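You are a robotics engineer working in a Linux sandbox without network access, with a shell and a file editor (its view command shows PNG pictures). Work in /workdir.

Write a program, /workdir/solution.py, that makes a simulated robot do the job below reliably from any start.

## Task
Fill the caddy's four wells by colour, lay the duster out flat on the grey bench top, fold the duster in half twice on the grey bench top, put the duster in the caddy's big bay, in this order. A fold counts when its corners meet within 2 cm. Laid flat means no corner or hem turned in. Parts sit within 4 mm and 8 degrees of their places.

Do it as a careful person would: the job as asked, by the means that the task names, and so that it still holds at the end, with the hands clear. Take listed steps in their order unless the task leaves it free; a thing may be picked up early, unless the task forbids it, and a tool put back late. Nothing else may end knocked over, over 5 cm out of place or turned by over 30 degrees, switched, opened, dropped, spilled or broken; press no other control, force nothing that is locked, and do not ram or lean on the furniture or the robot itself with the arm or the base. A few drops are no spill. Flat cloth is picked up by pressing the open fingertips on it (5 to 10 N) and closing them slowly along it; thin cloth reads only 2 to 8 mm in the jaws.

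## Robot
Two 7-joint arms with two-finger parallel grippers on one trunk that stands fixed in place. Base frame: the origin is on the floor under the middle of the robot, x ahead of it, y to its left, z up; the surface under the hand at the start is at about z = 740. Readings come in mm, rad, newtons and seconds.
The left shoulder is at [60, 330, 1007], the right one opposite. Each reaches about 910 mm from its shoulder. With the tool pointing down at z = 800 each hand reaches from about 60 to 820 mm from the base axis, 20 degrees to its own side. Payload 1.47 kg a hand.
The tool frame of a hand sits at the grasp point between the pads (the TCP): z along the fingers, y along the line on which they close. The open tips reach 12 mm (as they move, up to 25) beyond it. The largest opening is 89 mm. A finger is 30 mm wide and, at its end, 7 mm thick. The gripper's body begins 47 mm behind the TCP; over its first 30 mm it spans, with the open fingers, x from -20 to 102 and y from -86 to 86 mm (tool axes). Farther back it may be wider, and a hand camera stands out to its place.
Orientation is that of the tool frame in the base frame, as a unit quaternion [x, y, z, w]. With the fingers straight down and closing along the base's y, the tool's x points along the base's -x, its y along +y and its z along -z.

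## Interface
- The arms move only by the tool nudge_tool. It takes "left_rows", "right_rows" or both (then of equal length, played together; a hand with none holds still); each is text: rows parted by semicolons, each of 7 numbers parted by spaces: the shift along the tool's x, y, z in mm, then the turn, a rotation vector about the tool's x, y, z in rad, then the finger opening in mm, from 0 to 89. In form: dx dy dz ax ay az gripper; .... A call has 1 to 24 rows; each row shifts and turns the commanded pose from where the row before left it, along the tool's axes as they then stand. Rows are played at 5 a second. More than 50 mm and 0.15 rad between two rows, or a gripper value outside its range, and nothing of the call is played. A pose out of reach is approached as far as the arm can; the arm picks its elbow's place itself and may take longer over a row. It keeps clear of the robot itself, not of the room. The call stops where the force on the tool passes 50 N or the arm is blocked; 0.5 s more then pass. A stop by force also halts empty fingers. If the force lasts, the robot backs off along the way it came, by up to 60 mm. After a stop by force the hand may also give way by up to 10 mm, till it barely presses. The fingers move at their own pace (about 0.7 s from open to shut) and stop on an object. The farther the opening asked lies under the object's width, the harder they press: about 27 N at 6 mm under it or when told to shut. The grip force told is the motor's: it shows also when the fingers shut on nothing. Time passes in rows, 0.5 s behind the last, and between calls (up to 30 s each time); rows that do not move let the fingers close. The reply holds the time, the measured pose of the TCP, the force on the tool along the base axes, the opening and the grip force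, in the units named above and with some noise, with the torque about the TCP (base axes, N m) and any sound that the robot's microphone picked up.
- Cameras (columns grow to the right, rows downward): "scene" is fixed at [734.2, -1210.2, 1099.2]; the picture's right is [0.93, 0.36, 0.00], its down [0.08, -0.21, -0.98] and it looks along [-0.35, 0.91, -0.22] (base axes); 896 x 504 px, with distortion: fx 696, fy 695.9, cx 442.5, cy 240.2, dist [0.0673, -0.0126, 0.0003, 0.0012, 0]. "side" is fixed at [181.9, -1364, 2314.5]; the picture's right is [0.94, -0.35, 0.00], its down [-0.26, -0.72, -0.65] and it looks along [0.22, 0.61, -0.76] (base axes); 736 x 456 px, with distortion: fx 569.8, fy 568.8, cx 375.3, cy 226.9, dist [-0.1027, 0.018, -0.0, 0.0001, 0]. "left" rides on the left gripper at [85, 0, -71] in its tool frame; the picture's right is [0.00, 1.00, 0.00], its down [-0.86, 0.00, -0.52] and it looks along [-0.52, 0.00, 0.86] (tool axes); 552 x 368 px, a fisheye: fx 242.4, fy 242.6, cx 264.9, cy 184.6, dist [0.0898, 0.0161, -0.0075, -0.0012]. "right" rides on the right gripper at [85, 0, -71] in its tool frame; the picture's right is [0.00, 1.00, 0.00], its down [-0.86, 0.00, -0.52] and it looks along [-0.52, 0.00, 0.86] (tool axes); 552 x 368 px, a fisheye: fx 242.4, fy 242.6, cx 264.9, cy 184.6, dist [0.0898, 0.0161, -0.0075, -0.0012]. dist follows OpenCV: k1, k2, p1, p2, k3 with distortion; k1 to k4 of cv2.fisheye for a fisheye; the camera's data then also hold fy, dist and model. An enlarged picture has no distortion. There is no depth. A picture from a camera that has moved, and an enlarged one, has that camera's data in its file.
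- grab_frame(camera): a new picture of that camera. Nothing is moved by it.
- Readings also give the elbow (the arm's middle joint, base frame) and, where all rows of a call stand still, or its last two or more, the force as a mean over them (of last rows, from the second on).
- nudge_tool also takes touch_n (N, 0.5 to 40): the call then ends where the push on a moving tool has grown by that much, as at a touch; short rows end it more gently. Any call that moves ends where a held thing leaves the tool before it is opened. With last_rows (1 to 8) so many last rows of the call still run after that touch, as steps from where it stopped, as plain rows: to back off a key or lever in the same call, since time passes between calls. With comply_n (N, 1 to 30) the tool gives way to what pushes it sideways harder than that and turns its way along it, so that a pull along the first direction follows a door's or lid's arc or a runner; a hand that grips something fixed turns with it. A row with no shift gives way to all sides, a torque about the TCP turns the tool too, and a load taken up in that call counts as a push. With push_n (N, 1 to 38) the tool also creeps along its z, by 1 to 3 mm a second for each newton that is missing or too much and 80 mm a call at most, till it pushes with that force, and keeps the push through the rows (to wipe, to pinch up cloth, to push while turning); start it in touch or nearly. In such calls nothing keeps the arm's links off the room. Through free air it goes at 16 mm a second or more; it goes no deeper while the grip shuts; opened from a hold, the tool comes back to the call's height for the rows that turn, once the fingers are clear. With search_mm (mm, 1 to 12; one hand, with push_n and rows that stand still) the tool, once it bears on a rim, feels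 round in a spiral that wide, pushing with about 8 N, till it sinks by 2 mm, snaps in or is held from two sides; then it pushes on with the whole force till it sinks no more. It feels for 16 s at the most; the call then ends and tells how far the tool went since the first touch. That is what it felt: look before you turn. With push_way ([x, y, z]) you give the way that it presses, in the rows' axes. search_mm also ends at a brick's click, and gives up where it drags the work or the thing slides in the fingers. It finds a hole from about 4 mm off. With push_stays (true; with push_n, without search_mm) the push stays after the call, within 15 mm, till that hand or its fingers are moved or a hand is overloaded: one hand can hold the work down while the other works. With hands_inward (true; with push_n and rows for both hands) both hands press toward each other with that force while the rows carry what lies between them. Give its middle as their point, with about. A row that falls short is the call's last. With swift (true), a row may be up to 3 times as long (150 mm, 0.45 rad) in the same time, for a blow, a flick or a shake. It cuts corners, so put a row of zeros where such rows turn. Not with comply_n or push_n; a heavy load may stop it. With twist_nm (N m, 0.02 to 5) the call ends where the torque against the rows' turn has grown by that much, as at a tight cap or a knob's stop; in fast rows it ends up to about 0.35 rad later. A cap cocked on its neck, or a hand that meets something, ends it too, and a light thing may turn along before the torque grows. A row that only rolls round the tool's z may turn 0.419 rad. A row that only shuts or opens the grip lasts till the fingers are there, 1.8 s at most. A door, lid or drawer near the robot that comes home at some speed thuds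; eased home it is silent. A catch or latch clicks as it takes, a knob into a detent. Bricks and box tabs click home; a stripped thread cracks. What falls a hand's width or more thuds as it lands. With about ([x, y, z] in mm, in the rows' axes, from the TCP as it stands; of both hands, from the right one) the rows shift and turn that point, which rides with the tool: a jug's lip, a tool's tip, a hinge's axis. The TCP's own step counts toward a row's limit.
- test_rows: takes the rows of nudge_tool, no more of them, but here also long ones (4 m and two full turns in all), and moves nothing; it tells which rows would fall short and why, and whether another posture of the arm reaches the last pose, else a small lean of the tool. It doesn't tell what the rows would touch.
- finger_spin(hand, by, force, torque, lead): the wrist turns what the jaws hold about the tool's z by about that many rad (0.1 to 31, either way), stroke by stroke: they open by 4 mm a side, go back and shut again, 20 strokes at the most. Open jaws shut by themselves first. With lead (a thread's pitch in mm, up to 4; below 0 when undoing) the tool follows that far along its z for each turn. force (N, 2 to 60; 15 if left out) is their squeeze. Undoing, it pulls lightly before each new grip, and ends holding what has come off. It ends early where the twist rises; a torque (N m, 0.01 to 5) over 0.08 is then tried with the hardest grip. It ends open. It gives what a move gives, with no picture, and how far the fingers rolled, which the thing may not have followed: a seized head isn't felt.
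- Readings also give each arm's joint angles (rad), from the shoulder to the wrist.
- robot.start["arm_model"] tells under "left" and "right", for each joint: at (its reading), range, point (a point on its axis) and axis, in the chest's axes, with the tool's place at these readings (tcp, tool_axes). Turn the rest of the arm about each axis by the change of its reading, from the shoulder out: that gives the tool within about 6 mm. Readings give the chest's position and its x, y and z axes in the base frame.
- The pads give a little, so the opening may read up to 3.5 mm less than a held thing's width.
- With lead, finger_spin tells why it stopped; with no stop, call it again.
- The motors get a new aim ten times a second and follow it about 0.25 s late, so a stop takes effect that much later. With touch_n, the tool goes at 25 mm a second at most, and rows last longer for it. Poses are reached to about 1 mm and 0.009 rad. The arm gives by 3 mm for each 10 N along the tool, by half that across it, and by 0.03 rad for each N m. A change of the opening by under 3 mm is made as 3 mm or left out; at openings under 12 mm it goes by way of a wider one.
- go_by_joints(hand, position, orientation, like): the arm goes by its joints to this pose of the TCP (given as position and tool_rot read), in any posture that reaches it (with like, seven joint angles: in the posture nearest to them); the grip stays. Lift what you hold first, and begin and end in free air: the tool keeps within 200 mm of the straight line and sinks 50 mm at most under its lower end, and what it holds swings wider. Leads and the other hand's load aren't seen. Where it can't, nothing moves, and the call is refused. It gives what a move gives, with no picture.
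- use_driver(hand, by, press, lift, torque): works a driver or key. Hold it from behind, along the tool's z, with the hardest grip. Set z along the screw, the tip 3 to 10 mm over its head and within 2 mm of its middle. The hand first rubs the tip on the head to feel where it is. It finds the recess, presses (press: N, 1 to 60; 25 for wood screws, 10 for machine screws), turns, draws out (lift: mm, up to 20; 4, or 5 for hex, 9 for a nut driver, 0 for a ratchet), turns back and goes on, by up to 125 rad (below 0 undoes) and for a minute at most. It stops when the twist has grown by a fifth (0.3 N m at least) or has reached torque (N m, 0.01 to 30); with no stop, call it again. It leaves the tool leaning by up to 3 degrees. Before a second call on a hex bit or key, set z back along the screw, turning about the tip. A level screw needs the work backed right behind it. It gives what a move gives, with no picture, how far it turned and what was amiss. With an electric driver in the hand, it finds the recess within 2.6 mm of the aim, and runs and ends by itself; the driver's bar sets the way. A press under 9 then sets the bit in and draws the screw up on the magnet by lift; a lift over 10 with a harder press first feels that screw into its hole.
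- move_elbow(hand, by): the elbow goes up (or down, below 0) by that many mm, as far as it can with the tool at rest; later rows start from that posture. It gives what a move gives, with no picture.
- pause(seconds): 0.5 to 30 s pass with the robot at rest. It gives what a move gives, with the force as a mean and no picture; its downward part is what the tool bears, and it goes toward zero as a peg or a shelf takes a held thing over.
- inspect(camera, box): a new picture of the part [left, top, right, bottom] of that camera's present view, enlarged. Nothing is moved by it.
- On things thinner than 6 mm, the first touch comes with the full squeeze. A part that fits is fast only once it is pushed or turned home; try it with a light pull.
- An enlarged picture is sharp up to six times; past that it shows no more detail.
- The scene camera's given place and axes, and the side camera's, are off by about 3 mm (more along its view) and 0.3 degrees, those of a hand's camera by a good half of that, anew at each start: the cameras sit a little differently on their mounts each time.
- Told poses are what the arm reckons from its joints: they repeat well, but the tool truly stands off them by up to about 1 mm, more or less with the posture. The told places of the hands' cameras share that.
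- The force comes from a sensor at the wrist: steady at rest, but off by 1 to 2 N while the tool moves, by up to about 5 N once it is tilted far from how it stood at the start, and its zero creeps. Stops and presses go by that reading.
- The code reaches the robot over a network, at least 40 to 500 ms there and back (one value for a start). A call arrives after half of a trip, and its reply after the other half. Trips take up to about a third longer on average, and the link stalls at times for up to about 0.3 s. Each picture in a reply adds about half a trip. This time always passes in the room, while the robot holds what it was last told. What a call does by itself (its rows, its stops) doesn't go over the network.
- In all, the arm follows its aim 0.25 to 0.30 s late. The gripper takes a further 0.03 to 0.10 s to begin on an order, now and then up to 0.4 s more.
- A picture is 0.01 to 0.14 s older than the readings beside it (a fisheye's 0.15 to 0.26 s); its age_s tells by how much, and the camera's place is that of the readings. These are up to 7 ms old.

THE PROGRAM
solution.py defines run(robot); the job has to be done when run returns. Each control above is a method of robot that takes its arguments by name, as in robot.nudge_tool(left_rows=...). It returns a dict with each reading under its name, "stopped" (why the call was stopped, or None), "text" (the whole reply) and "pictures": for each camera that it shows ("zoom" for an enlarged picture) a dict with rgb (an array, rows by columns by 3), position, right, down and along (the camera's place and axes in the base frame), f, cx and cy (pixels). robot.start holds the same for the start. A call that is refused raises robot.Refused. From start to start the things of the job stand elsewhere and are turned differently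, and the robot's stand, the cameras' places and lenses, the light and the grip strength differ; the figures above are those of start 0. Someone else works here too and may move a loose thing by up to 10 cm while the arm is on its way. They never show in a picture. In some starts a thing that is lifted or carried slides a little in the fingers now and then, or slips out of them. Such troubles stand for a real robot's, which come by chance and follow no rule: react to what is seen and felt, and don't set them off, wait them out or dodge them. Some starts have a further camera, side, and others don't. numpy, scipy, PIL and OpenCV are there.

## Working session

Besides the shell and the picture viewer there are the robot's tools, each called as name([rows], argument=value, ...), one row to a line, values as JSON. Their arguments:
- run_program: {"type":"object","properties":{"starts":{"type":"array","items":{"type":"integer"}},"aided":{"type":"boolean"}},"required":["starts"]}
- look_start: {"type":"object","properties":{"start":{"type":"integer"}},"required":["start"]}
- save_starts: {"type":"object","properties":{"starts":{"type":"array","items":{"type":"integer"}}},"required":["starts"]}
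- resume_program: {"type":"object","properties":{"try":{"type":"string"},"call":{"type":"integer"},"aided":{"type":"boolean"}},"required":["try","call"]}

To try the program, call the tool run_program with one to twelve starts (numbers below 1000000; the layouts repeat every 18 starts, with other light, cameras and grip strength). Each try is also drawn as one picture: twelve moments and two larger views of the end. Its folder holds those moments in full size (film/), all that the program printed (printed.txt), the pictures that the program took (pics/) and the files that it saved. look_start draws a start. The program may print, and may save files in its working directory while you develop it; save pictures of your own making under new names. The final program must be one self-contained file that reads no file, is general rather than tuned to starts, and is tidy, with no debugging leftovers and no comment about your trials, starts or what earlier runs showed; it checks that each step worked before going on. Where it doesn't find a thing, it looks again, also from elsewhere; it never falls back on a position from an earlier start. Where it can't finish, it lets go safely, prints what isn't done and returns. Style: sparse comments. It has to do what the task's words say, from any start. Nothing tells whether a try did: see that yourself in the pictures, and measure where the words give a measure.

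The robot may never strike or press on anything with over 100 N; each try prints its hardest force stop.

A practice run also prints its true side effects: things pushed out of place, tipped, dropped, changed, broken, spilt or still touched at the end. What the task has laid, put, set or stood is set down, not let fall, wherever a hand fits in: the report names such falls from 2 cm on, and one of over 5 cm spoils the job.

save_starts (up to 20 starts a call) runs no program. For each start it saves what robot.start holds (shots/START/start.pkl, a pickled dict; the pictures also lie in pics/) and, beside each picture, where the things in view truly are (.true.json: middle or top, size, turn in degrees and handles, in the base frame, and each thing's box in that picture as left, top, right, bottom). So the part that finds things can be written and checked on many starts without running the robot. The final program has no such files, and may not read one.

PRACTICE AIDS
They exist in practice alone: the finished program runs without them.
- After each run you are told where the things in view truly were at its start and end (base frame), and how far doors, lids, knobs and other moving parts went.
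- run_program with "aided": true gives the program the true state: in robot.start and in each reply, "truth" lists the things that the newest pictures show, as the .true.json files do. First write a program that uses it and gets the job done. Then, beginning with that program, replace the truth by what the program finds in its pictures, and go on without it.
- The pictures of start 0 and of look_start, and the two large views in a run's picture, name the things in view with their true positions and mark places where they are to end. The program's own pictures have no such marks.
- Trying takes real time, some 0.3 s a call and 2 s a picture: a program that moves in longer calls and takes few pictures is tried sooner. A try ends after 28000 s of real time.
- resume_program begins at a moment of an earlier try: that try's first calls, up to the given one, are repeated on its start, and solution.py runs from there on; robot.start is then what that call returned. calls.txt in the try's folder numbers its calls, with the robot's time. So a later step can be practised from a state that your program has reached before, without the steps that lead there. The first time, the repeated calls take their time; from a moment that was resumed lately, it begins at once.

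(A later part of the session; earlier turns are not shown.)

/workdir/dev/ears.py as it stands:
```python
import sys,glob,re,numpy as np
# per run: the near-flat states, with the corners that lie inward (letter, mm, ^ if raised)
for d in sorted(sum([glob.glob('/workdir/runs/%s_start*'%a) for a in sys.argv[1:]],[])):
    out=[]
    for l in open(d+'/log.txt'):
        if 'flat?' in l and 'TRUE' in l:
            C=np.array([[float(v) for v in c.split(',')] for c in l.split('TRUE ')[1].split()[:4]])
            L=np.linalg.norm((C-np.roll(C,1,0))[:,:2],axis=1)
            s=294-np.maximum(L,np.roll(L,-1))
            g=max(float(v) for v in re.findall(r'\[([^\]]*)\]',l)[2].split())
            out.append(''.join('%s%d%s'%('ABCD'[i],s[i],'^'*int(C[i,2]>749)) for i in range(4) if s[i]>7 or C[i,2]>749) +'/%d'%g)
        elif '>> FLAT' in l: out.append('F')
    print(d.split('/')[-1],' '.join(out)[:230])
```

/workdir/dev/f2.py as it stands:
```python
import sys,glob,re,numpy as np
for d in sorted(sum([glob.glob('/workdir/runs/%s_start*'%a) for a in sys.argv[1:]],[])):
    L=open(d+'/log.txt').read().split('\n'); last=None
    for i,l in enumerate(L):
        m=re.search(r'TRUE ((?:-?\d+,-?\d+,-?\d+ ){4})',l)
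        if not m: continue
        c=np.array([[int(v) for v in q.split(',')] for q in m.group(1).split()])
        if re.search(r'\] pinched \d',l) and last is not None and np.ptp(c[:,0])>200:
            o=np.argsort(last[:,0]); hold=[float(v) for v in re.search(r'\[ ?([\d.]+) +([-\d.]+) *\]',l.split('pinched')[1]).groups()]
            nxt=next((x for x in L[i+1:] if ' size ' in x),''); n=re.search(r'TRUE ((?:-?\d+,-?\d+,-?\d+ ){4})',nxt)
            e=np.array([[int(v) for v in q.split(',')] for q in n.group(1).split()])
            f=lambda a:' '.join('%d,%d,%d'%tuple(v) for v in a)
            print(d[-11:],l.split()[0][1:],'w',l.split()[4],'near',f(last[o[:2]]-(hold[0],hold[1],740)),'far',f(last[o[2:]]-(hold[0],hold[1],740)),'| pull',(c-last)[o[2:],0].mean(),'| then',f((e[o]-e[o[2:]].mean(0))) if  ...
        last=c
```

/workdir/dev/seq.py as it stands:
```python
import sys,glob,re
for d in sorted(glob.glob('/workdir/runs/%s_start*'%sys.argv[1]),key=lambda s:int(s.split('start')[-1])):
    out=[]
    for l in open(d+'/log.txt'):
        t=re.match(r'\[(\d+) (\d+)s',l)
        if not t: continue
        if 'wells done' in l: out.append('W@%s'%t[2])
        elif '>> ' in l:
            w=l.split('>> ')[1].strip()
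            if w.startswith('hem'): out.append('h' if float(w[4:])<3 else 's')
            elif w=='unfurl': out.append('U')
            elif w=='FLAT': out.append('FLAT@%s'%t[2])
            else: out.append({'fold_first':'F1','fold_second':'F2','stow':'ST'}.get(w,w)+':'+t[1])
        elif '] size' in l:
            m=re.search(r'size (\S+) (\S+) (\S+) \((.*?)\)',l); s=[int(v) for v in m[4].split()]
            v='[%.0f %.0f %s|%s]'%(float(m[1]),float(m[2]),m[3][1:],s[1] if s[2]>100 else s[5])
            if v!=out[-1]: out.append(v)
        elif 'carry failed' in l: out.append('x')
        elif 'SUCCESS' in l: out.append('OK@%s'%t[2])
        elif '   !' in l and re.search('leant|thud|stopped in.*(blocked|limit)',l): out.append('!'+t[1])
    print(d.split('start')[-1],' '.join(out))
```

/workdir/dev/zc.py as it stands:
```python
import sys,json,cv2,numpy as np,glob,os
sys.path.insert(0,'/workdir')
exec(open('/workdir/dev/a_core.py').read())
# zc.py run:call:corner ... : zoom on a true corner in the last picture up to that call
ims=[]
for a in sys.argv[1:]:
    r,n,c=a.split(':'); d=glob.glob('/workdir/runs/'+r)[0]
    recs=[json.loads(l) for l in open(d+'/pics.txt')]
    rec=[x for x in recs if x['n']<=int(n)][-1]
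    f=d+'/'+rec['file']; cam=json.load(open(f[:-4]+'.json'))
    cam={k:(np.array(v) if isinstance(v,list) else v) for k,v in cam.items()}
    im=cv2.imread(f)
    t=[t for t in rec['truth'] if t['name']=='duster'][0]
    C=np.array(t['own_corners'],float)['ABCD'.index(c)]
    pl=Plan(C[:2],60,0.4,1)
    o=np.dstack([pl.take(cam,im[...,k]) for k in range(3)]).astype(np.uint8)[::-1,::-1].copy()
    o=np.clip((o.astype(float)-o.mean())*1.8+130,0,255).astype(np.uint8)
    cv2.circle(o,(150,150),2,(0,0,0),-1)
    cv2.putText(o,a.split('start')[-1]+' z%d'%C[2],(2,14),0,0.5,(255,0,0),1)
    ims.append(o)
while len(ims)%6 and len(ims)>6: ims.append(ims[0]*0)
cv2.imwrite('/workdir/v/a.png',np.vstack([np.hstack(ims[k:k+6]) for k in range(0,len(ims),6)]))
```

```bash
cd /workdir; python3 dev/seq.py 063; python3 dev/ears.py 063; python3 dev/f2.py 063; grep -h ELBOW runs/063_*/log.txt | cut -c1-80 | head; grep -c "views (0 1 2)" runs/063_*/log.txt | tr '\n' ' '; grep -h "views" runs/063_*/log.txt | grep -v "0 1 2"
```

```text
75 W@173 U h x U h x U U h h s s s h wipe:388 crimp:394 FLAT@976 F1:416 [148 298 .98|10] F2:423 [148 293 .98|10] F2:434 [150 150 .98|13] ST:442 [150 151 .98|32] ST:459 [152 153 .98|29] OK@1140
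76 W@133 U U h x U U h h wipe:313 s s FLAT@750 F1:362 [169 318 .84|79] h U h s FLAT@1019 F1:470 [148 298 .98|6] F2:477 [147 293 .96|13] F2:484 [148 296 .98|9] F2:495 [147 150 .98|7] ST:504 [148 149 .99|17] ST:511 [147 150 .99|17] ST:529 [150 152 .96|9] OK@1188
77 W@244 U U h FLAT@538 F1:251 [147 301 .98|14] F2:258 [148 299 .97|14] F2:269 [150 150 .98|20] ST:278 [149 154 .97|20] ST:296 [150 153 .97|14] OK@711
78 W@132 U h h FLAT@298 F1:180 [148 297 .99|6] F2:187 [149 296 .97|6] F2:198 [151 154 .98|15] ST:206 [150 156 .98|15] ST:224 [151 153 .97|13] OK@435
79 
80 W@137 U h s FLAT@305 F1:181 [148 299 .99|10] F2:188 [148 296 .98|13] F2:199 [150 150 .99|13] ST:208 [151 153 .98|14] ST:226 [150 150 .99|12] OK@465
81 W@152 U h h s FLAT@376 F1:197 [148 297 .99|5] F2:204 [148 292 .97|5] F2:215 [149 150 .99|9] ST:223 [149 152 .98|17] ST:230 [149 152 .98|15] ST:248 [150 150 .99|8] OK@548
82 W@178 U U U turn:206 h s s FLAT@534 F1:267 [147 296 .00|4] F2:274 [148 295 .98|5] F2:281 [147 295 .98|12] F2:292 [150 150 .99|17] ST:300 [150 151 .99|20] ST:318 [152 152 .97|16] OK@704
83 W@132 U U h h x U U h s FLAT@668 F1:331 [147 294 .99|9] F2:338 [147 291 .98|11] F2:349 [148 149 .98|9] ST:357 [148 148 .98|18] ST:364 [147 148 .99|15] ST:382 [150 152 .98|9] OK@826
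84 W@172 U U U h h FLAT@582 F1:259 [149 298 .97|27] F2:266 [148 297 .98|27] F2:277 [150 150 .98|29] ST:286 [150 152 .97|29] ST:304 [151 153 .98|9] OK@755
85 W@150 U U turn:173 h h h U h x U h wipe:344 flip:350 h s wipe:392 h s h h h out of time:475
86 W@134 U h h FLAT@325 F1:186 [149 299 .98|10] F2:193 [150 296 .98|11] F2:204 [150 151 .98|7] ST:212 [149 151 .98|14] ST:230 [150 151 .98|9] OK@469
063_start75 B16^C8/22 B18^C8/20 B5^C8/11 B2^/5 F
063_start76 A9^/10 A4^/7 A1^/6 F /4 /5 F
063_start77 /6 F
063_start78 /5 F
063_start79 
063_start80 /5 /4 F
063_start81 /3 F
063_start82 A7B8^/7 F
063_start83 /6 F
063_start84 /5 F
063_start85 D25/13 A14B14^C16D21^/21
063_start86 A1^B7/9 F
063_start75 429 w 3.30 near -13,66,-14 -11,69,-5 far 276,61,1 280,64,7 | pull -8.5 | then 9,-3,5 11,-1,-1 -2,-1,-1 2,1,1 ['149.9', '150.1', '0.98']
063_start76 490 w 2.80 near -19,-73,1 -11,-75,4 far 273,-70,1 279,-71,2 | pull -3.0 | then -3,0,4 -3,0,2 -3,0,-1 3,0,1 ['147.0', '150.0', '0.98']
063_start77 264 w 2.80 near -15,-74,-5 -9,-74,-5 far 269,-61,2 283,-59,1 | pull -4.0 | then 14,-1,4 3,-2,5 -5,0,1 5,0,-1 ['149.8', '150.1', '0.98']
063_start78 193 w 3.10 near -14,73,2 -13,71,-4 far 276,61,3 281,58,1 | pull -4.0 | then 14,2,0 9,1,6 -1,1,0 1,-1,0 ['150.8', '153.9', '0.98']
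063_start80 194 w 2.90 near -18,-75,-5 -10,-75,5 far 274,-63,2 277,-66,7 | pull -4.0 | then 9,-3,4 11,1,1 -2,1,-1 2,-1,1 ['150.0', '150.2', '0.99']
063_start81 210 w 3.10 near -12,74,-9 -11,72,-11 far 275,61,4 279,61,1 | pull -3.0 | then 2,-2,3 -5,-1,5 -1,0,1 1,0,-1 ['149.1', '150.3', '0.99']
063_start82 287 w 2.80 near -12,69,-2 -9,67,-13 far 271,70,6 274,69,2 | pull -1.0 | then 2,0,3 -3,-1,15 0,0,1 0,0,-1 ['150.0', '150.0', '0.99']
063_start83 344 w 2.70 near -16,72,-8 -13,70,2 far 275,62,3 276,62,10 | pull -4.0 | then -2,-1,6 2,-5,3 0,0,-3 0,0,3 ['147.7', '149.1', '0.98']
063_start84 272 w 2.80 near -15,73,-5 -10,72,3 far 249,60,12 274,63,1 | pull -0.5 | then 13,2,3 10,2,2 -13,-2,5 13,2,-5 ['149.6', '150.2', '0.98']
063_start86 199 w 2.90 near -8,69,2 -7,66,1 far 279,50,1 282,54,11 | pull -3.0 | then 1,2,2 -3,0,5 -2,-1,-1 2,1,1 ['150.0', '151.0', '0.98']
runs/063_start75/log.txt:10 runs/063_start76/log.txt:11 runs/063_start77/log.txt:5 runs/063_start78/log.txt:2 runs/063_start79/log.txt:0 runs/063_start80/log.txt:2 runs/063_start81/log.txt:1 runs/063_start82/log.txt:4 runs/063_start83/log.txt:9 runs/063_start84/log.txt:6 runs/063_start85/log.txt:10 runs/063_start86/log.txt:3 [209 404s 1324w] views (1 2 0)
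[126 221s 492w] views (0 2 1)
```

```bash
cd /workdir; cut -c1-200 runs/063_start79/log.txt | head -120
```

```text
[6 11s 19w] standing ()
[10 16s 27w] sight blue [630.3  28.8] [0. 0. 1.] 0.64
[10 16s 27w] sight yellow [ 578.1 -433.1] [0. 0. 1.] 0.76
[10 16s 28w] sight green [ 554.  -154.2] [0. 0. 1.] 0.67
[10 16s 28w] sight red [ 645.1 -368.4] [0. 0. 1.] 0.80
[12 20s 34w] inspect [ 644.2 -370.3  768.5] [0. 0. 1.] 0.96 1 | TRUE 645,-368,768 0
[12 20s 34w] grasp 25.6 -74.0
[18 28s 44w] between fingers [-0.  -0.3] 0.93
[19 30s 47w] gripped 44.8 22.3 [ 0.1 -0.3  0.2]
[20 34s 54w] carried 42.0 None 44.4 (272.1 -360.0 1213.9)
[21 34s 56w] well [ 817.4 -292.2] 1.00 [-0.1 -0.2]
[21 34s 56w] in hand 0.95 -3.83 0.30 [-0.2  0.4] told [ 739.3 -291.9  812.4] | TRUE 738,-292,810 0
[23 36s 60w] hover [0.5 0.1] 0.91 [0.3 0.3]
[29 46s 75w] lowered 6.20 [ 0.5 -0.4  0.3] 3 [-0.6  0.7  0.2]
[32 49s 82w] seated? [0.5 0.3] 0.91 | TRUE 816,-292,772 0
[34 52s 88w] inspect [ 553.7 -155.2  790. ] [0. 0. 1.] 0.83 1 | TRUE 552,-155,790 0
[34 52s 88w] grasp 19.2 -0.50
[37 57s 96w] between fingers [0.3 0.4] 0.69
[38 60s 99w] gripped 18.1 25.1 [ 0.3 -0.3  0.3]
[39 60s 102w]    ! nudge_tool stopped in row 8 (right hand): the held thing left the tool; the commanded pose is now the measured one
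[39 62s 102w] carried 42.0 stopped in row 8 (right hand): the held thing left the tool; the comma 10.0 (219.1 -330.2 1259.0)
[42 65s 108w] sight blue [629.7  28.6] [0. 0. 1.] 0.80
[42 65s 108w] sight green [ 564.  -192.2] [-1.  -0.1  0. ] 0.45
[42 65s 108w] sight yellow [ 576.8 -432.4] [0. 0. 1.] 0.76
[47 71s 118w] standing ((red [-0.7  1.1] 0.93))
[53 78s 130w] inspect [ 565.6 -191.9  759.2] [-0.9 -0.1 -0.3] 0.86 2 | TRUE 564,-192,763 109
[53 78s 130w] shift plan right True [ 533.2 -193.7  770.8] 3.21 -0.50 [766.9 -15.6 828.4] -96.8 -0.64
[58 87s 142w] between fingers [ 0.2 -0.2] 0.92
[59 88s 143w] gripped 17.8 25.1 [ 0.5 -0.3  0.3]
[61 97s 157w] carried 42.0 None 17.8 (334.9 -240.0 1077.9)
[65 102s 168w]    ! nudge_tool right hand out of reach, approached as far as the arm can: row 3 (row 3: the arm is stretched; short by 3.0 mm and 0.052 rad)
[66 104s 170w]    ! nudge_tool right hand out of reach, approached as far as the arm can: row 1 (row 1: the arm is stretched; short by 2.0 mm and 0.07 rad)
[67 105s 171w] inspect [770.6   2.5 789.2] [-0.  0.  1.] 0.90 1 | TRUE 770,5,790 0
[67 105s 171w] grasp 30.8 25.1
[68 105s 173w]    ! nudge_tool right hand out of reach, approached as far as the arm can: row 1 (row 1: the arm is stretched; short by 3.0 mm and 0.07 rad)
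[69 107s 177w]    ! nudge_tool right hand out of reach, approached as far as the arm can: row 2 (row 2: the arm is stretched; short by 5.0 mm and 0.07 rad)
[70 108s 178w]    ! nudge_tool right hand out of reach, approached as far as the arm can: row 2 (row 2: the arm is stretched; short by 3.0 mm and 0.035 rad)
[71 110s 181w]    ! nudge_tool right hand out of reach, approached as far as the arm can: row 3 (row 3: the arm is stretched; short by 9.0 mm and 0.122 rad)
[74 116s 187w] between fingers [1.7 2.4] 0.86
[75 118s 190w] gripped 18.1 25.1 [ 0.3 -0.2  0.2]
[76 118s 194w]    ! nudge_tool stopped in row 7 (right hand): the held thing left the tool; the commanded pose is now the measured one
[76 120s 194w] carried 42.0 stopped in row 7 (right hand): the held thing left the tool; the comma 12.9 (303.0 -282.0 1173.0)
[77 123s 196w] carried 42.0 None 9.60 (324.9 -239.9 1109.0)
[83 131s 208w] sight blue [630.4  29.9] [0. 0. 1.] 0.64
[83 131s 208w] sight green [771.  -81.4] [0.9 0.4 0. ] 0.43
[83 131s 208w] sight yellow [ 579.2 -433.2] [0. 0. 1.] 0.74
[85 134s 213w] sight blue [629.7  27.9] [0. 0. 1.] 0.81
[85 134s 213w] sight green [735.5 -97.9] [-0.9 -0.4  0. ] 0.87
[85 134s 214w] sight yellow [ 578.1 -433.5] [0. 0. 1.] 0.82
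[90 140s 224w] standing ((red [0.6 0.2] 0.93))
[96 148s 240w] inspect [734.7 -97.1 750.9] [-0.9 -0.4  0.1] 0.77 2 | TRUE 734,-97,750 89
[96 148s 240w] shift plan right True [743.  -88.9 771.8] 24.6 -0.83 [ 547.8 -311.   793.4] 24.6 -0.64
[99 153s 247w] between fingers [2.2 0.6] 0.67
[100 154s 249w] gripped 18.1 19.1 [ 0.6 -0.2  1. ]
[101 154s 252w]    ! nudge_tool stopped in row 4 (right hand): the held thing left the tool; the commanded pose is now the measured one
[101 156s 252w] carried 42.0 stopped in row 4 (right hand): the held thing left the tool; the comma 10.0 (286.2 -306.0 1199.0)
[104 159s 258w] sight blue [629.8  29.4] [0. 0. 1.] 0.75
[104 159s 259w] sight green [750.8 -97.5] [-0.9 -0.4  0. ] 0.90
[104 159s 259w] sight yellow [ 579.4 -432.2] [0. 0. 1.] 0.74
[109 166s 270w] standing ((red [ 1.6 -0.7] 0.92))
[115 173s 282w] inspect [749.  -97.3 748.6] [-0.9 -0.4  0.1] 0.76 2 | TRUE 748,-98,750 89
[115 173s 282w] shift plan right True [757.1 -89.7 769.8] 21.9 -0.82 [ 548.4 -312.   793.4] 21.9 -0.64
[121 181s 292w] between fingers [1.2 0. ] 0.68
[122 183s 294w] gripped 17.8 24.6 [ 0.6 -0.1  0.5]
[123 183s 297w]    ! nudge_tool stopped in row 5 (right hand): the held thing left the tool; the commanded pose is now the measured one
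[123 185s 297w] carried 42.0 stopped in row 5 (right hand): the held thing left the tool; the comma 11.8 (287.9 -307.1 1198.0)
[124 188s 300w] carried 42.0 None 10.0 (312.9 -279.0 1156.1)
[130 195s 313w] sight blue [630.2  28.3] [0. 0. 1.] 0.40
[130 195s 313w] sight green [ 755.1 -100.8] [-0.9 -0.4  0. ] 0.71
[130 195s 313w] sight yellow [ 578.3 -432.3] [0. 0. 1.] 0.75
[135 203s 324w] standing ((red [-1.5  0.4] 0.93))
[141 210s 336w] inspect [ 754.  -100.2  749. ] [-0.9 -0.4  0. ] 0.90 2 | TRUE 753,-100,749 89
[141 210s 336w] shift plan right False [763.9 -92.1 772.4] 21.0 -0.95 [ 541.  -319.4  784.7] 1.03 -0.94
[145 215s 344w] between fingers [ 0.2 -0.8] 0.81
[146 218s 347w] gripped 18.1 24.7 [ 0.3 -0.2  0.3]
[147 221s 354w] carried 42.0 None 18.1 (182.9 -333.8 1277.9)
[153 230s 367w] inspect [ 577.1 -433.3  789. ] [0. 0. 1.] 0.91 1 | TRUE 576,-433,789 0
[153 230s 367w] grasp 73.0 -11.3
[159 238s 376w] between fingers [-0.1 -0.5] 0.89
[160 240s 379w] gripped 26.6 22.2 [ 0.6 -0.3  0.4]
[161 244s 386w] carried 42.0 None 26.6 (263.0 -296.9 1222.1)
[162 244s 388w] well [ 818.1 -201.5] 1.00 [-0.5  0.3]
[162 244s 388w] in hand 0.92 -1.05 0.35 [-0.4 -0.2] told [ 741.1 -201.9  832. ] | TRUE 740,-202,833 0
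[164 246s 393w] hover [ 0.4 -0.4] 0.94 [0.7 0. ]
[170 256s 410w] lowered 2.90 [ 0.7 -0.4  0.9] 3 [-0.3 -1.   0.3]
[173 259s 416w] seated? [0.6 0.2] 0.87 | TRUE 817,-201,793 0
[175 262s 420w] inspect [629.4  29.1 800. ] [0. 0. 1.] 0.81 1 | TRUE 628,29,800 0
[175 262s 420w] grasp 90.8 32.2
[178 268s 428w] between fingers [-0.2  0.6] 0.85
[179 270s 430w] gripped 33.7 25.0 [ 0.5 -0.3  0.1]
[180 273s 436w] carried 42.0 None 33.7 (268.0 -272.0 1212.0)
[181 273s 439w] well [ 816.8 -153.7] 1.00 [-1.3  0.1]
[181 273s 439w] in hand 0.79 1.93 0.44 [-1.8  0.4] told [ 739.8 -153.7  843. ] | TRUE 737,-153,843 0
[183 276s 444w] hover [ 1.5 -0.1] 0.91 [1.9 0.6]
[188 282s 454w] lowered 28.7 [ 0.4 -0.6 -0.7] 3 [ 0.3 -0.  -0.3]
[194 290s 467w] lowered 29.9 [ 0.8 -0.5  0.2] 3 [0.6 1.  0.5]
[201 301s 483w] lowered 3.96 [ 0.5 -0.5  0.5] 3 [-1.   0.2  0.2]
[204 304s 491w] seated? [ 1.5 -1.4] 0.70 | TRUE 817,-154,804 0
```

```bash
cd /workdir/dev; grep -h -E " size |flat\?|FLAT" ../runs/063_start84/log.txt | cut -c1-170| tail -8; grep -h -E " size |flat\?|FLAT" ../runs/063_start75/log.txt | cut -c1-170 | tail -8; python3 zc.py 063_start84:245:A 063_start84:245:B 063_start84:245:C 063_start84:245:D 063_start84:259:B 063_start84:259:D  063_start84:277:B 063_start84:286:B 063_start75:402:B 063_start75:416:B 063_start75:434:B 063_start75:442:B; sed -n '/def fill/,$p' c_wells.py
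```

```text
[245 582s 1797w] flat? 0.95 [293. 291. 291. 290.] [5. 5. 4. 4.] 90.0 (0.00 0.01 0.03 0.19) | TRUE 706,-62,741 417,-57,741 418,237,742 705,230,743 0.98
[245 582s 1797w] >> FLAT
[259 634s 1942w] size 148.8 298.4 0.97 (8 27 264 271 287 294) 58.5 | TRUE 584,-50,741 579,-27,754 578,244,741 578,237,744 0.5
[266 653s 1995w] size 148.4 297.4 0.98 (9 27 260 266 285 290) 0.00 | TRUE 557,94,741 532,91,752 267,104,735 272,103,743 0.51
[277 682s 2070w] size 149.6 150.2 0.98 (3 9 9 24 27 29) 0.00 | TRUE 559,95,741 533,90,752 559,95,750 556,95,749 0.26
[286 706s 2141w] size 150.1 151.7 0.97 (3 9 11 24 26 29) 27.0 | TRUE 255,5,737 276,-8,752 253,4,748 255,3,746 0.27
[304 752s 2307w] size 151.3 152.9 0.98 (3 5 6 7 8 9) 60.8 | TRUE 401,-455,745 410,-457,745 406,-457,751 405,-457,748 0.26
[394 949s 2920w] flat? 0.93 [288. 292. 287. 290.] [ 3.  7.  4. 11.] 355.5 (0.07 0.27 0.15 1.00) | TRUE 727,-58,741 442,-16,760 460,263,741 744,232,743 0.98
[403 976s 2978w] flat? 0.94 [288. 292. 291. 288.] [4. 5. 5. 5.] 243.0 (0.07 0.02 0.11 0.52) | TRUE 720,-63,741 430,-29,751 452,257,741 739,226,743 0.98
[403 976s 2978w] >> FLAT
[416 1029s 3139w] size 147.8 298.2 0.98 (8 10 286 291 293 298) 117.0 | TRUE 586,-58,747 583,-53,741 574,240,744 577,233,750 0.52
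[423 1046s 3180w] size 148.0 292.6 0.98 (8 10 288 290 292 295) 31.5 | TRUE 657,143,747 653,140,741 363,145,726 365,148,735 0.5
[434 1074s 3251w] size 149.9 150.1 0.98 (5 7 9 9 13 13) 15.8 | TRUE 651,143,743 647,141,741 658,139,747 660,141,741 0.27
[442 1095s 3310w] size 150.1 151.2 0.98 (7 9 10 24 30 32) 247.5 | TRUE 353,7,734 372,4,720 350,13,742 348,14,735 0.27
[459 1138s 3453w] size 151.5 153.0 0.98 (8 8 9 23 29 29) 2.25 | TRUE 512,-410,748 530,-396,745 506,-409,754 504,-409,746 0.26
    def fill(self):
        for _ in range(2):
            self.fill_open_wells()
            if len(self.seated) < len(THINGS):
                break
            astray = self.bench.review()
            if not astray:
                return
            for colour in astray:
                self.seated.remove(colour)
                del self.things[colour]
        raise GiveUp('not in its well: ' + ', '.join(THINGS[c]['name'] for c in THINGS if c not in self.seated))

    def fill_open_wells(self):
        rig, lost = self.rig, set()
        near = self.bench.bay + (-130, 150)
        for colour in THINGS:
            for _ in range(TRIES):
                for missing in [c for c in THINGS if c not in self.things and c not in lost]:
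                    if missing not in self.things and not self.search(missing, near):
                        lost.add(missing)
                if colour in self.seated | lost:
                    break
                if not self.step(colour):
                    self.put_back()
                    h = min(HANDS, key=lambda h: rig.pose(h)[0][2])
                    near = rig.pose(h)[0][:2]
                    rig.move({h: (at(near, 220),)})
                    del self.things[colour]
```

View /workdir/v/a.png

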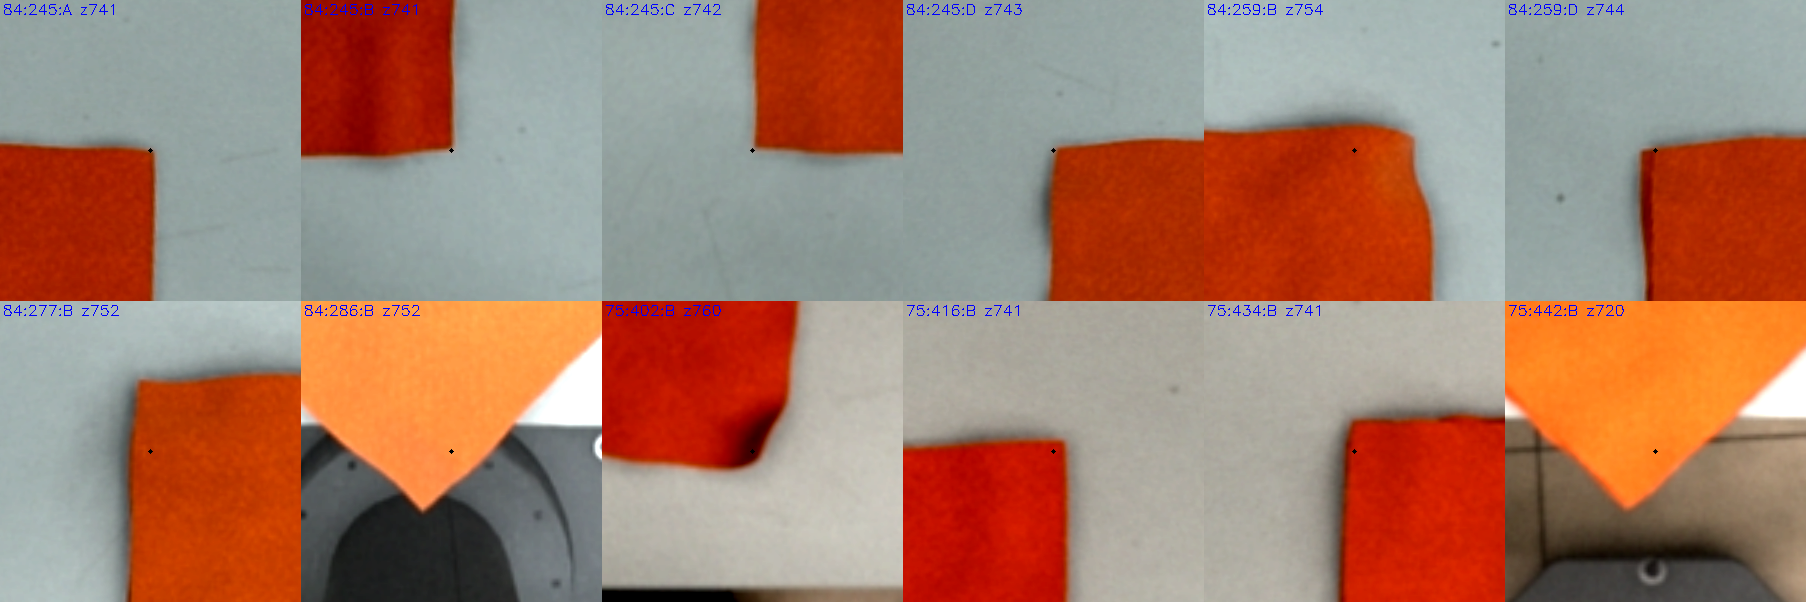

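```bash
cd /workdir; python3 - <<'E'
import glob,cv2,numpy as np,re
ims=[]
for d,n0 in (('runs/063_start85',170),('runs/063_start75',290),('runs/063_start76',285)):
    k=0
    for f in sorted(glob.glob(d+'/v*.png')):
        m=re.match(r'v\d+_(\d+)\.png',f.split('/')[-1])
        if m and int(m.group(1))>=n0 and k<(20 if '85' in d else 10):
            im=cv2.resize(cv2.imread(f),(200,200),interpolation=cv2.INTER_AREA); cv2.putText(im,d[-2:]+':'+m.group(1),(2,12),0,0.45,(255,0,0),1); ims.append(im); k+=1
while len(ims)%8: ims.append(ims[0]*0)
cv2.imwrite('v/a.png',np.vstack([np.hstack(ims[k:k+8]) for k in range(0,len(ims),8)]))
E
grep -n "TRIES" dev/c_wells.py
```

```text
145:TRIES = 6
528:            for _ in range(TRIES):
```

View /workdir/v/a.png

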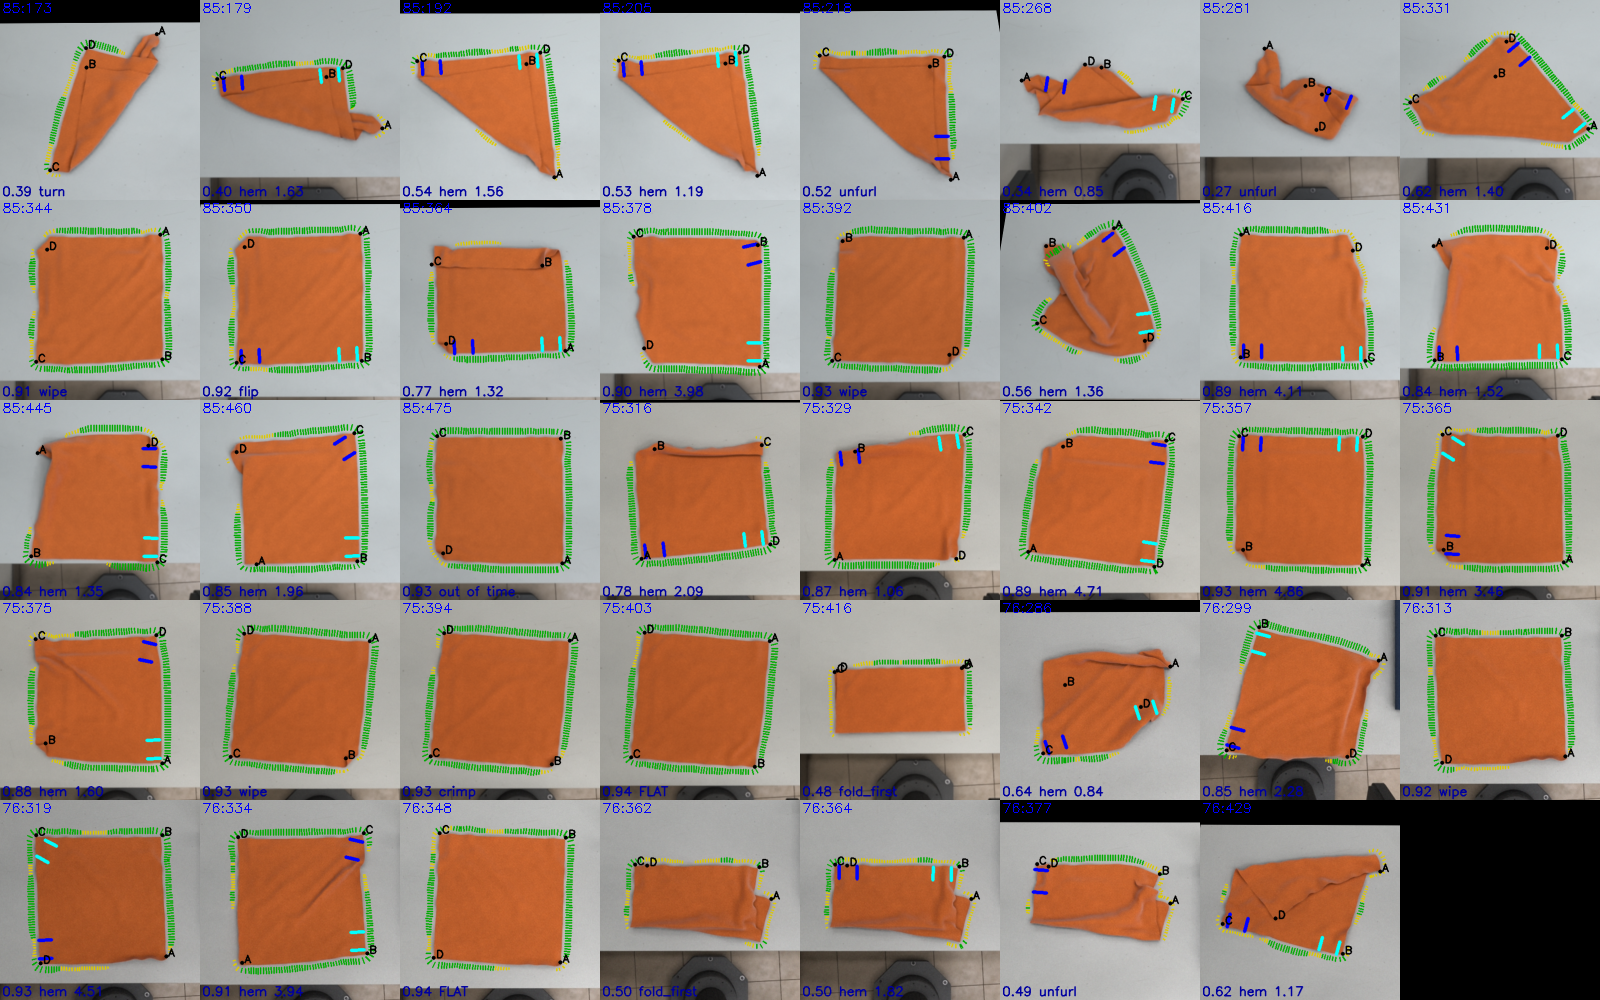

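```bash
cd /workdir; awk '{n=substr($1,2)+0} n>=392 && n<=402' runs/063_start85/log.txt | cut -c1-220; sed -n '393,402p' runs/063_start85/calls.txt; awk '{n=substr($1,2)+0} n>=348 && n<=362' runs/063_start76/log.txt | cut -c1-200; grep -h "pinched (.* .*)" runs/06[03]_*/log.txt | wc -l; for d in runs/06[03]_start*; do grep -A5 "centre right" $d/log.txt | grep -E "pinched" | cut -c1-50 | tr '\n' ' '; done
```

```text
[392 920s 2996w] flat? 0.93 [290. 289. 286. 292.] [ 6.  9.  4. 21.] 519.8 (0.06 1.00 0.26 1.00) | TRUE 819,-49,743 811,230,754 535,255,741 549,-16,755 0.96
[392 920s 2996w] >> wipe
[394 926s 3004w] wipe left [785.9 184. ] -46.8 15
[398 939s 3039w] wipe left [572.7   2.4] -47.0 0
[402 949s 3052w] >> hem 1.36
393 924.0 s nudge_tool
394 926.2 s nudge_tool
395 931.4 s nudge_tool
396 933.2 s nudge_tool
397 936.5 s nudge_tool
398 938.8 s nudge_tool
399 944.0 s nudge_tool
400 945.9 s nudge_tool
401 948.7 s nudge_tool
402 948.9 s inspect
[348 750s 2490w] flat? 0.94 [292. 288. 287. 292.] [1. 2. 2. 6.] 204.8 (0.10 0.37 0.15 0.15) | TRUE 443,-40,755 731,-53,741 741,238,745 453,252,741 0.98
[348 750s 2490w] >> FLAT
[351 754s 2499w] astray 0.00
[351 754s 2499w] centre left [594.3 224.9] 86.9 [-144.5  141. ] 1.50 | TRUE 443,-40,755 731,-53,741 741,238,745 453,252,741 0.98
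[351 754s 2499w] centre right [580.5 -24.7] 86.9 [-148.5  155. ] 1.00 | TRUE 443,-40,755 731,-53,741 741,238,745 453,252,741 0.98
[352 757s 2504w] touch left [598.5 224.7] 86.9 0 0.60
[353 759s 2510w] touch right [579.3 -24.6] 86.9 0 0.40
[354 768s 2544w] pinched (2.40 2.10)
[359 784s 2602w] straighten left (2.82 -0.53 -1.53 1.51 2.32 -1.55 -1.89) (0.71 -0.38 -0.00 2.09 -0.22 1.21 0.76)
[360 790s 2609w] straighten right (-0.10 -0.79 -0.50 2.41 -0.21 1.18 -0.46) (-0.79 -0.66 -0.01 2.40 0.23 1.19 -0.86)
[362 791s 2612w] >> fold_first
[362 791s 2612w] size 169.1 318.3 0.84 (28 79 258 286 296 324) 4430.2 | TRUE 503,-86,741 577,-58,741 582,228,742 580,200,744 0.53
306
[178 384s 941w] pinched (2.70 2.30) [258 524s 1710w] pinched (2.40 2.40) [300 646s 2019w] pinched (2.70 2.40) [439 989s 3057w] pinched (2.40 2.70) [184 342s 902w] pinched (2.90 2.90) [186 344s 1153w] pinched (2.90 2.90) [399 835s 2756w] pinched (2.90 2.40) [323 666s 1937w] pinched (2.70 2.70) [283 645s 1846w] pinched (2.90 2.90) [415 1002s 2929w] pinched (2.90 2.30) [258 530s 1764w] pinched (2.90 2.10) [300 641s 2052w] pinched (2.90 3.10) [273 603s 1748w] pinched (3.20 2.60) [329 657s 1811w] pinched (2.90 2.90) [508 1178s 3542w] pinched (2.80 3.10) [363 711s 1998w] pinched (2.70 2.40) [154 353s 861w] pinched (2.90 2.90) [409 1006s 3070w] pinched (3.30 2.40) [354 768s 2544w] pinched (2.40 2.10) [462 1037s 3382w] pinched (2.40 2.40) [243 560s 1532w] pinched (2.30 2.30) [173 315s 917w] pinched (2.80 2.80) [173 338s 953w] pinched (3.20 2.90) [189 401s 1057w] pinched (2.90 3.10) [259 562s 1859w] pinched (2.80 2.80) [323 692s 2261w] pinched (2.70 2.40) [251 608s 1867w] pinched (2.80 2.80) [178 340s 1047w] pinched (2.40 2.40) 
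```

```bash
cd /workdir; for d in runs/063_start* runs/060_start72; do echo -n "$d: "; grep -E "\] pinched [0-9]" $d/log.txt | awk '{printf "%s:%s ", $1,$5}';  grep -E "\] pinched [0-9]" $d/log.txt | tail -1 | sed 's/.*\] pinched//' | cut -c1-100; done; cat dev/final.py; cat dev/mk.sh
```

```text
runs/063_start75: [429:3.30 [451:4.80  4.80 [376.6  14.5] | TRUE 357,7,770 375,6,749 354,14,778 353,15,777 0.26
runs/063_start76: [490:2.80 [520:4.50  4.50 [379.9  10.6] | TRUE 355,7,781 364,11,766 358,3,775 358,8,777 0.25
runs/063_start77: [264:2.80 [287:4.80  4.80 [382.6  17.2] | TRUE 357,16,776 368,28,764 364,22,766 361,24,775 0.25
runs/063_start78: [193:3.10 [215:4.50  4.50 [479.2   8.9] | TRUE 458,10,772 466,-2,764 467,2,761 461,6,774 0.26
runs/063_start79: runs/063_start80: [194:2.90 [217:4.30  4.30 [383.2  69. ] | TRUE 361,70,778 370,73,764 366,72,769 363,64,774 0.26
runs/063_start81: [210:3.10 [239:4.30  4.30 [379.9   8.9] | TRUE 358,8,776 361,2,775 361,7,769 360,4,773 0.25
runs/063_start82: [287:2.80 [309:4.40  4.40 [433.2  12.2] | TRUE 414,9,773 414,5,775 417,8,768 415,7,771 0.25
runs/063_start83: [344:2.70 [373:4.50  4.50 [430.4  10. ] | TRUE 411,8,772 412,13,772 411,6,775 413,9,768 0.26
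runs/063_start84: [272:2.80 [295:4.50  4.50 [282.8   5.1] | TRUE 259,10,776 280,-9,752 259,6,781 259,6,778 0.25
runs/063_start85: runs/063_start86: [199:2.90 [221:4.50  4.50 [430.8  70.5] | TRUE 410,68,772 416,67,764 412,63,773 409,65,776 0.25
runs/060_start72: [528:3.10 [550:4.90  4.90 [282.   12.6] | TRUE 261,15,772 287,15,741 261,20,776 259,8,774 0.26
import ast
src=''.join(open('/workdir/dev/%s.py'%f).read() for f in 'a_core b_see c_wells d_outline e_cloth f_main'.split())
drop=set()
for node in ast.walk(ast.parse(src)):
    if isinstance(node,ast.Expr) and isinstance(node.value,ast.Call) and getattr(node.value.func,'id','') in ('log','show','snap','show_air','keep'):
        drop|=set(range(node.lineno,node.end_lineno+1))
out='\n'.join(l for i,l in enumerate(src.split('\n'),1) if i not in drop)
compile(out,'solution.py','exec')
open('/workdir/solution.py','w').write(out)
print(len(out.split('\n')),'lines')
#!/bin/bash
cd /workdir/dev; cat "$@" > /workdir/solution.py; python3 -m py_compile /workdir/solution.py && date
```

```bash
cd /workdir/dev; wc -l *.py | tail -40; cat final.py; cat dv.sh
```

```text
    28 t12.py
    15 t13.py
    17 t14.py
    11 t15.py
     9 t16.py
    14 t17.py
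    29 t18.py
    35 t19.py
    15 t2.py
    31 t20.py
    16 t21.py
    15 t22.py
    18 t23.py
     8 t3.py
    14 t30.py
     9 t31.py
    19 t32.py
     7 t33.py
     3 t34.py
    21 t4.py
    17 t5.py
    21 t6.py
     8 t7.py
    42 t8.py
    25 t9.py
    15 t_kin.py
    14 util.py
    21 wsum.py
    20 x0.py
    61 x1.py
    29 x2.py
    33 x3.py
    64 x4.py
    28 x5.py
    27 x6.py
    41 x7.py
    27 x8.py
    57 x9.py
    22 zc.py
  4478 total
import ast
src=''.join(open('/workdir/dev/%s.py'%f).read() for f in 'a_core b_see c_wells d_outline e_cloth f_main'.split())
drop=set()
for node in ast.walk(ast.parse(src)):
    if isinstance(node,ast.Expr) and isinstance(node.value,ast.Call) and getattr(node.value.func,'id','') in ('log','show','snap','show_air','keep'):
        drop|=set(range(node.lineno,node.end_lineno+1))
out='\n'.join(l for i,l in enumerate(src.split('\n'),1) if i not in drop)
compile(out,'solution.py','exec')
open('/workdir/solution.py','w').write(out)
print(len(out.split('\n')),'lines')
cd /workdir/dev; ./mk.sh a_core.py dbg.py b_see.py c_wells.py d_outline.py e_cloth.py f_main.py g_dev.py; python3 lint.py
```

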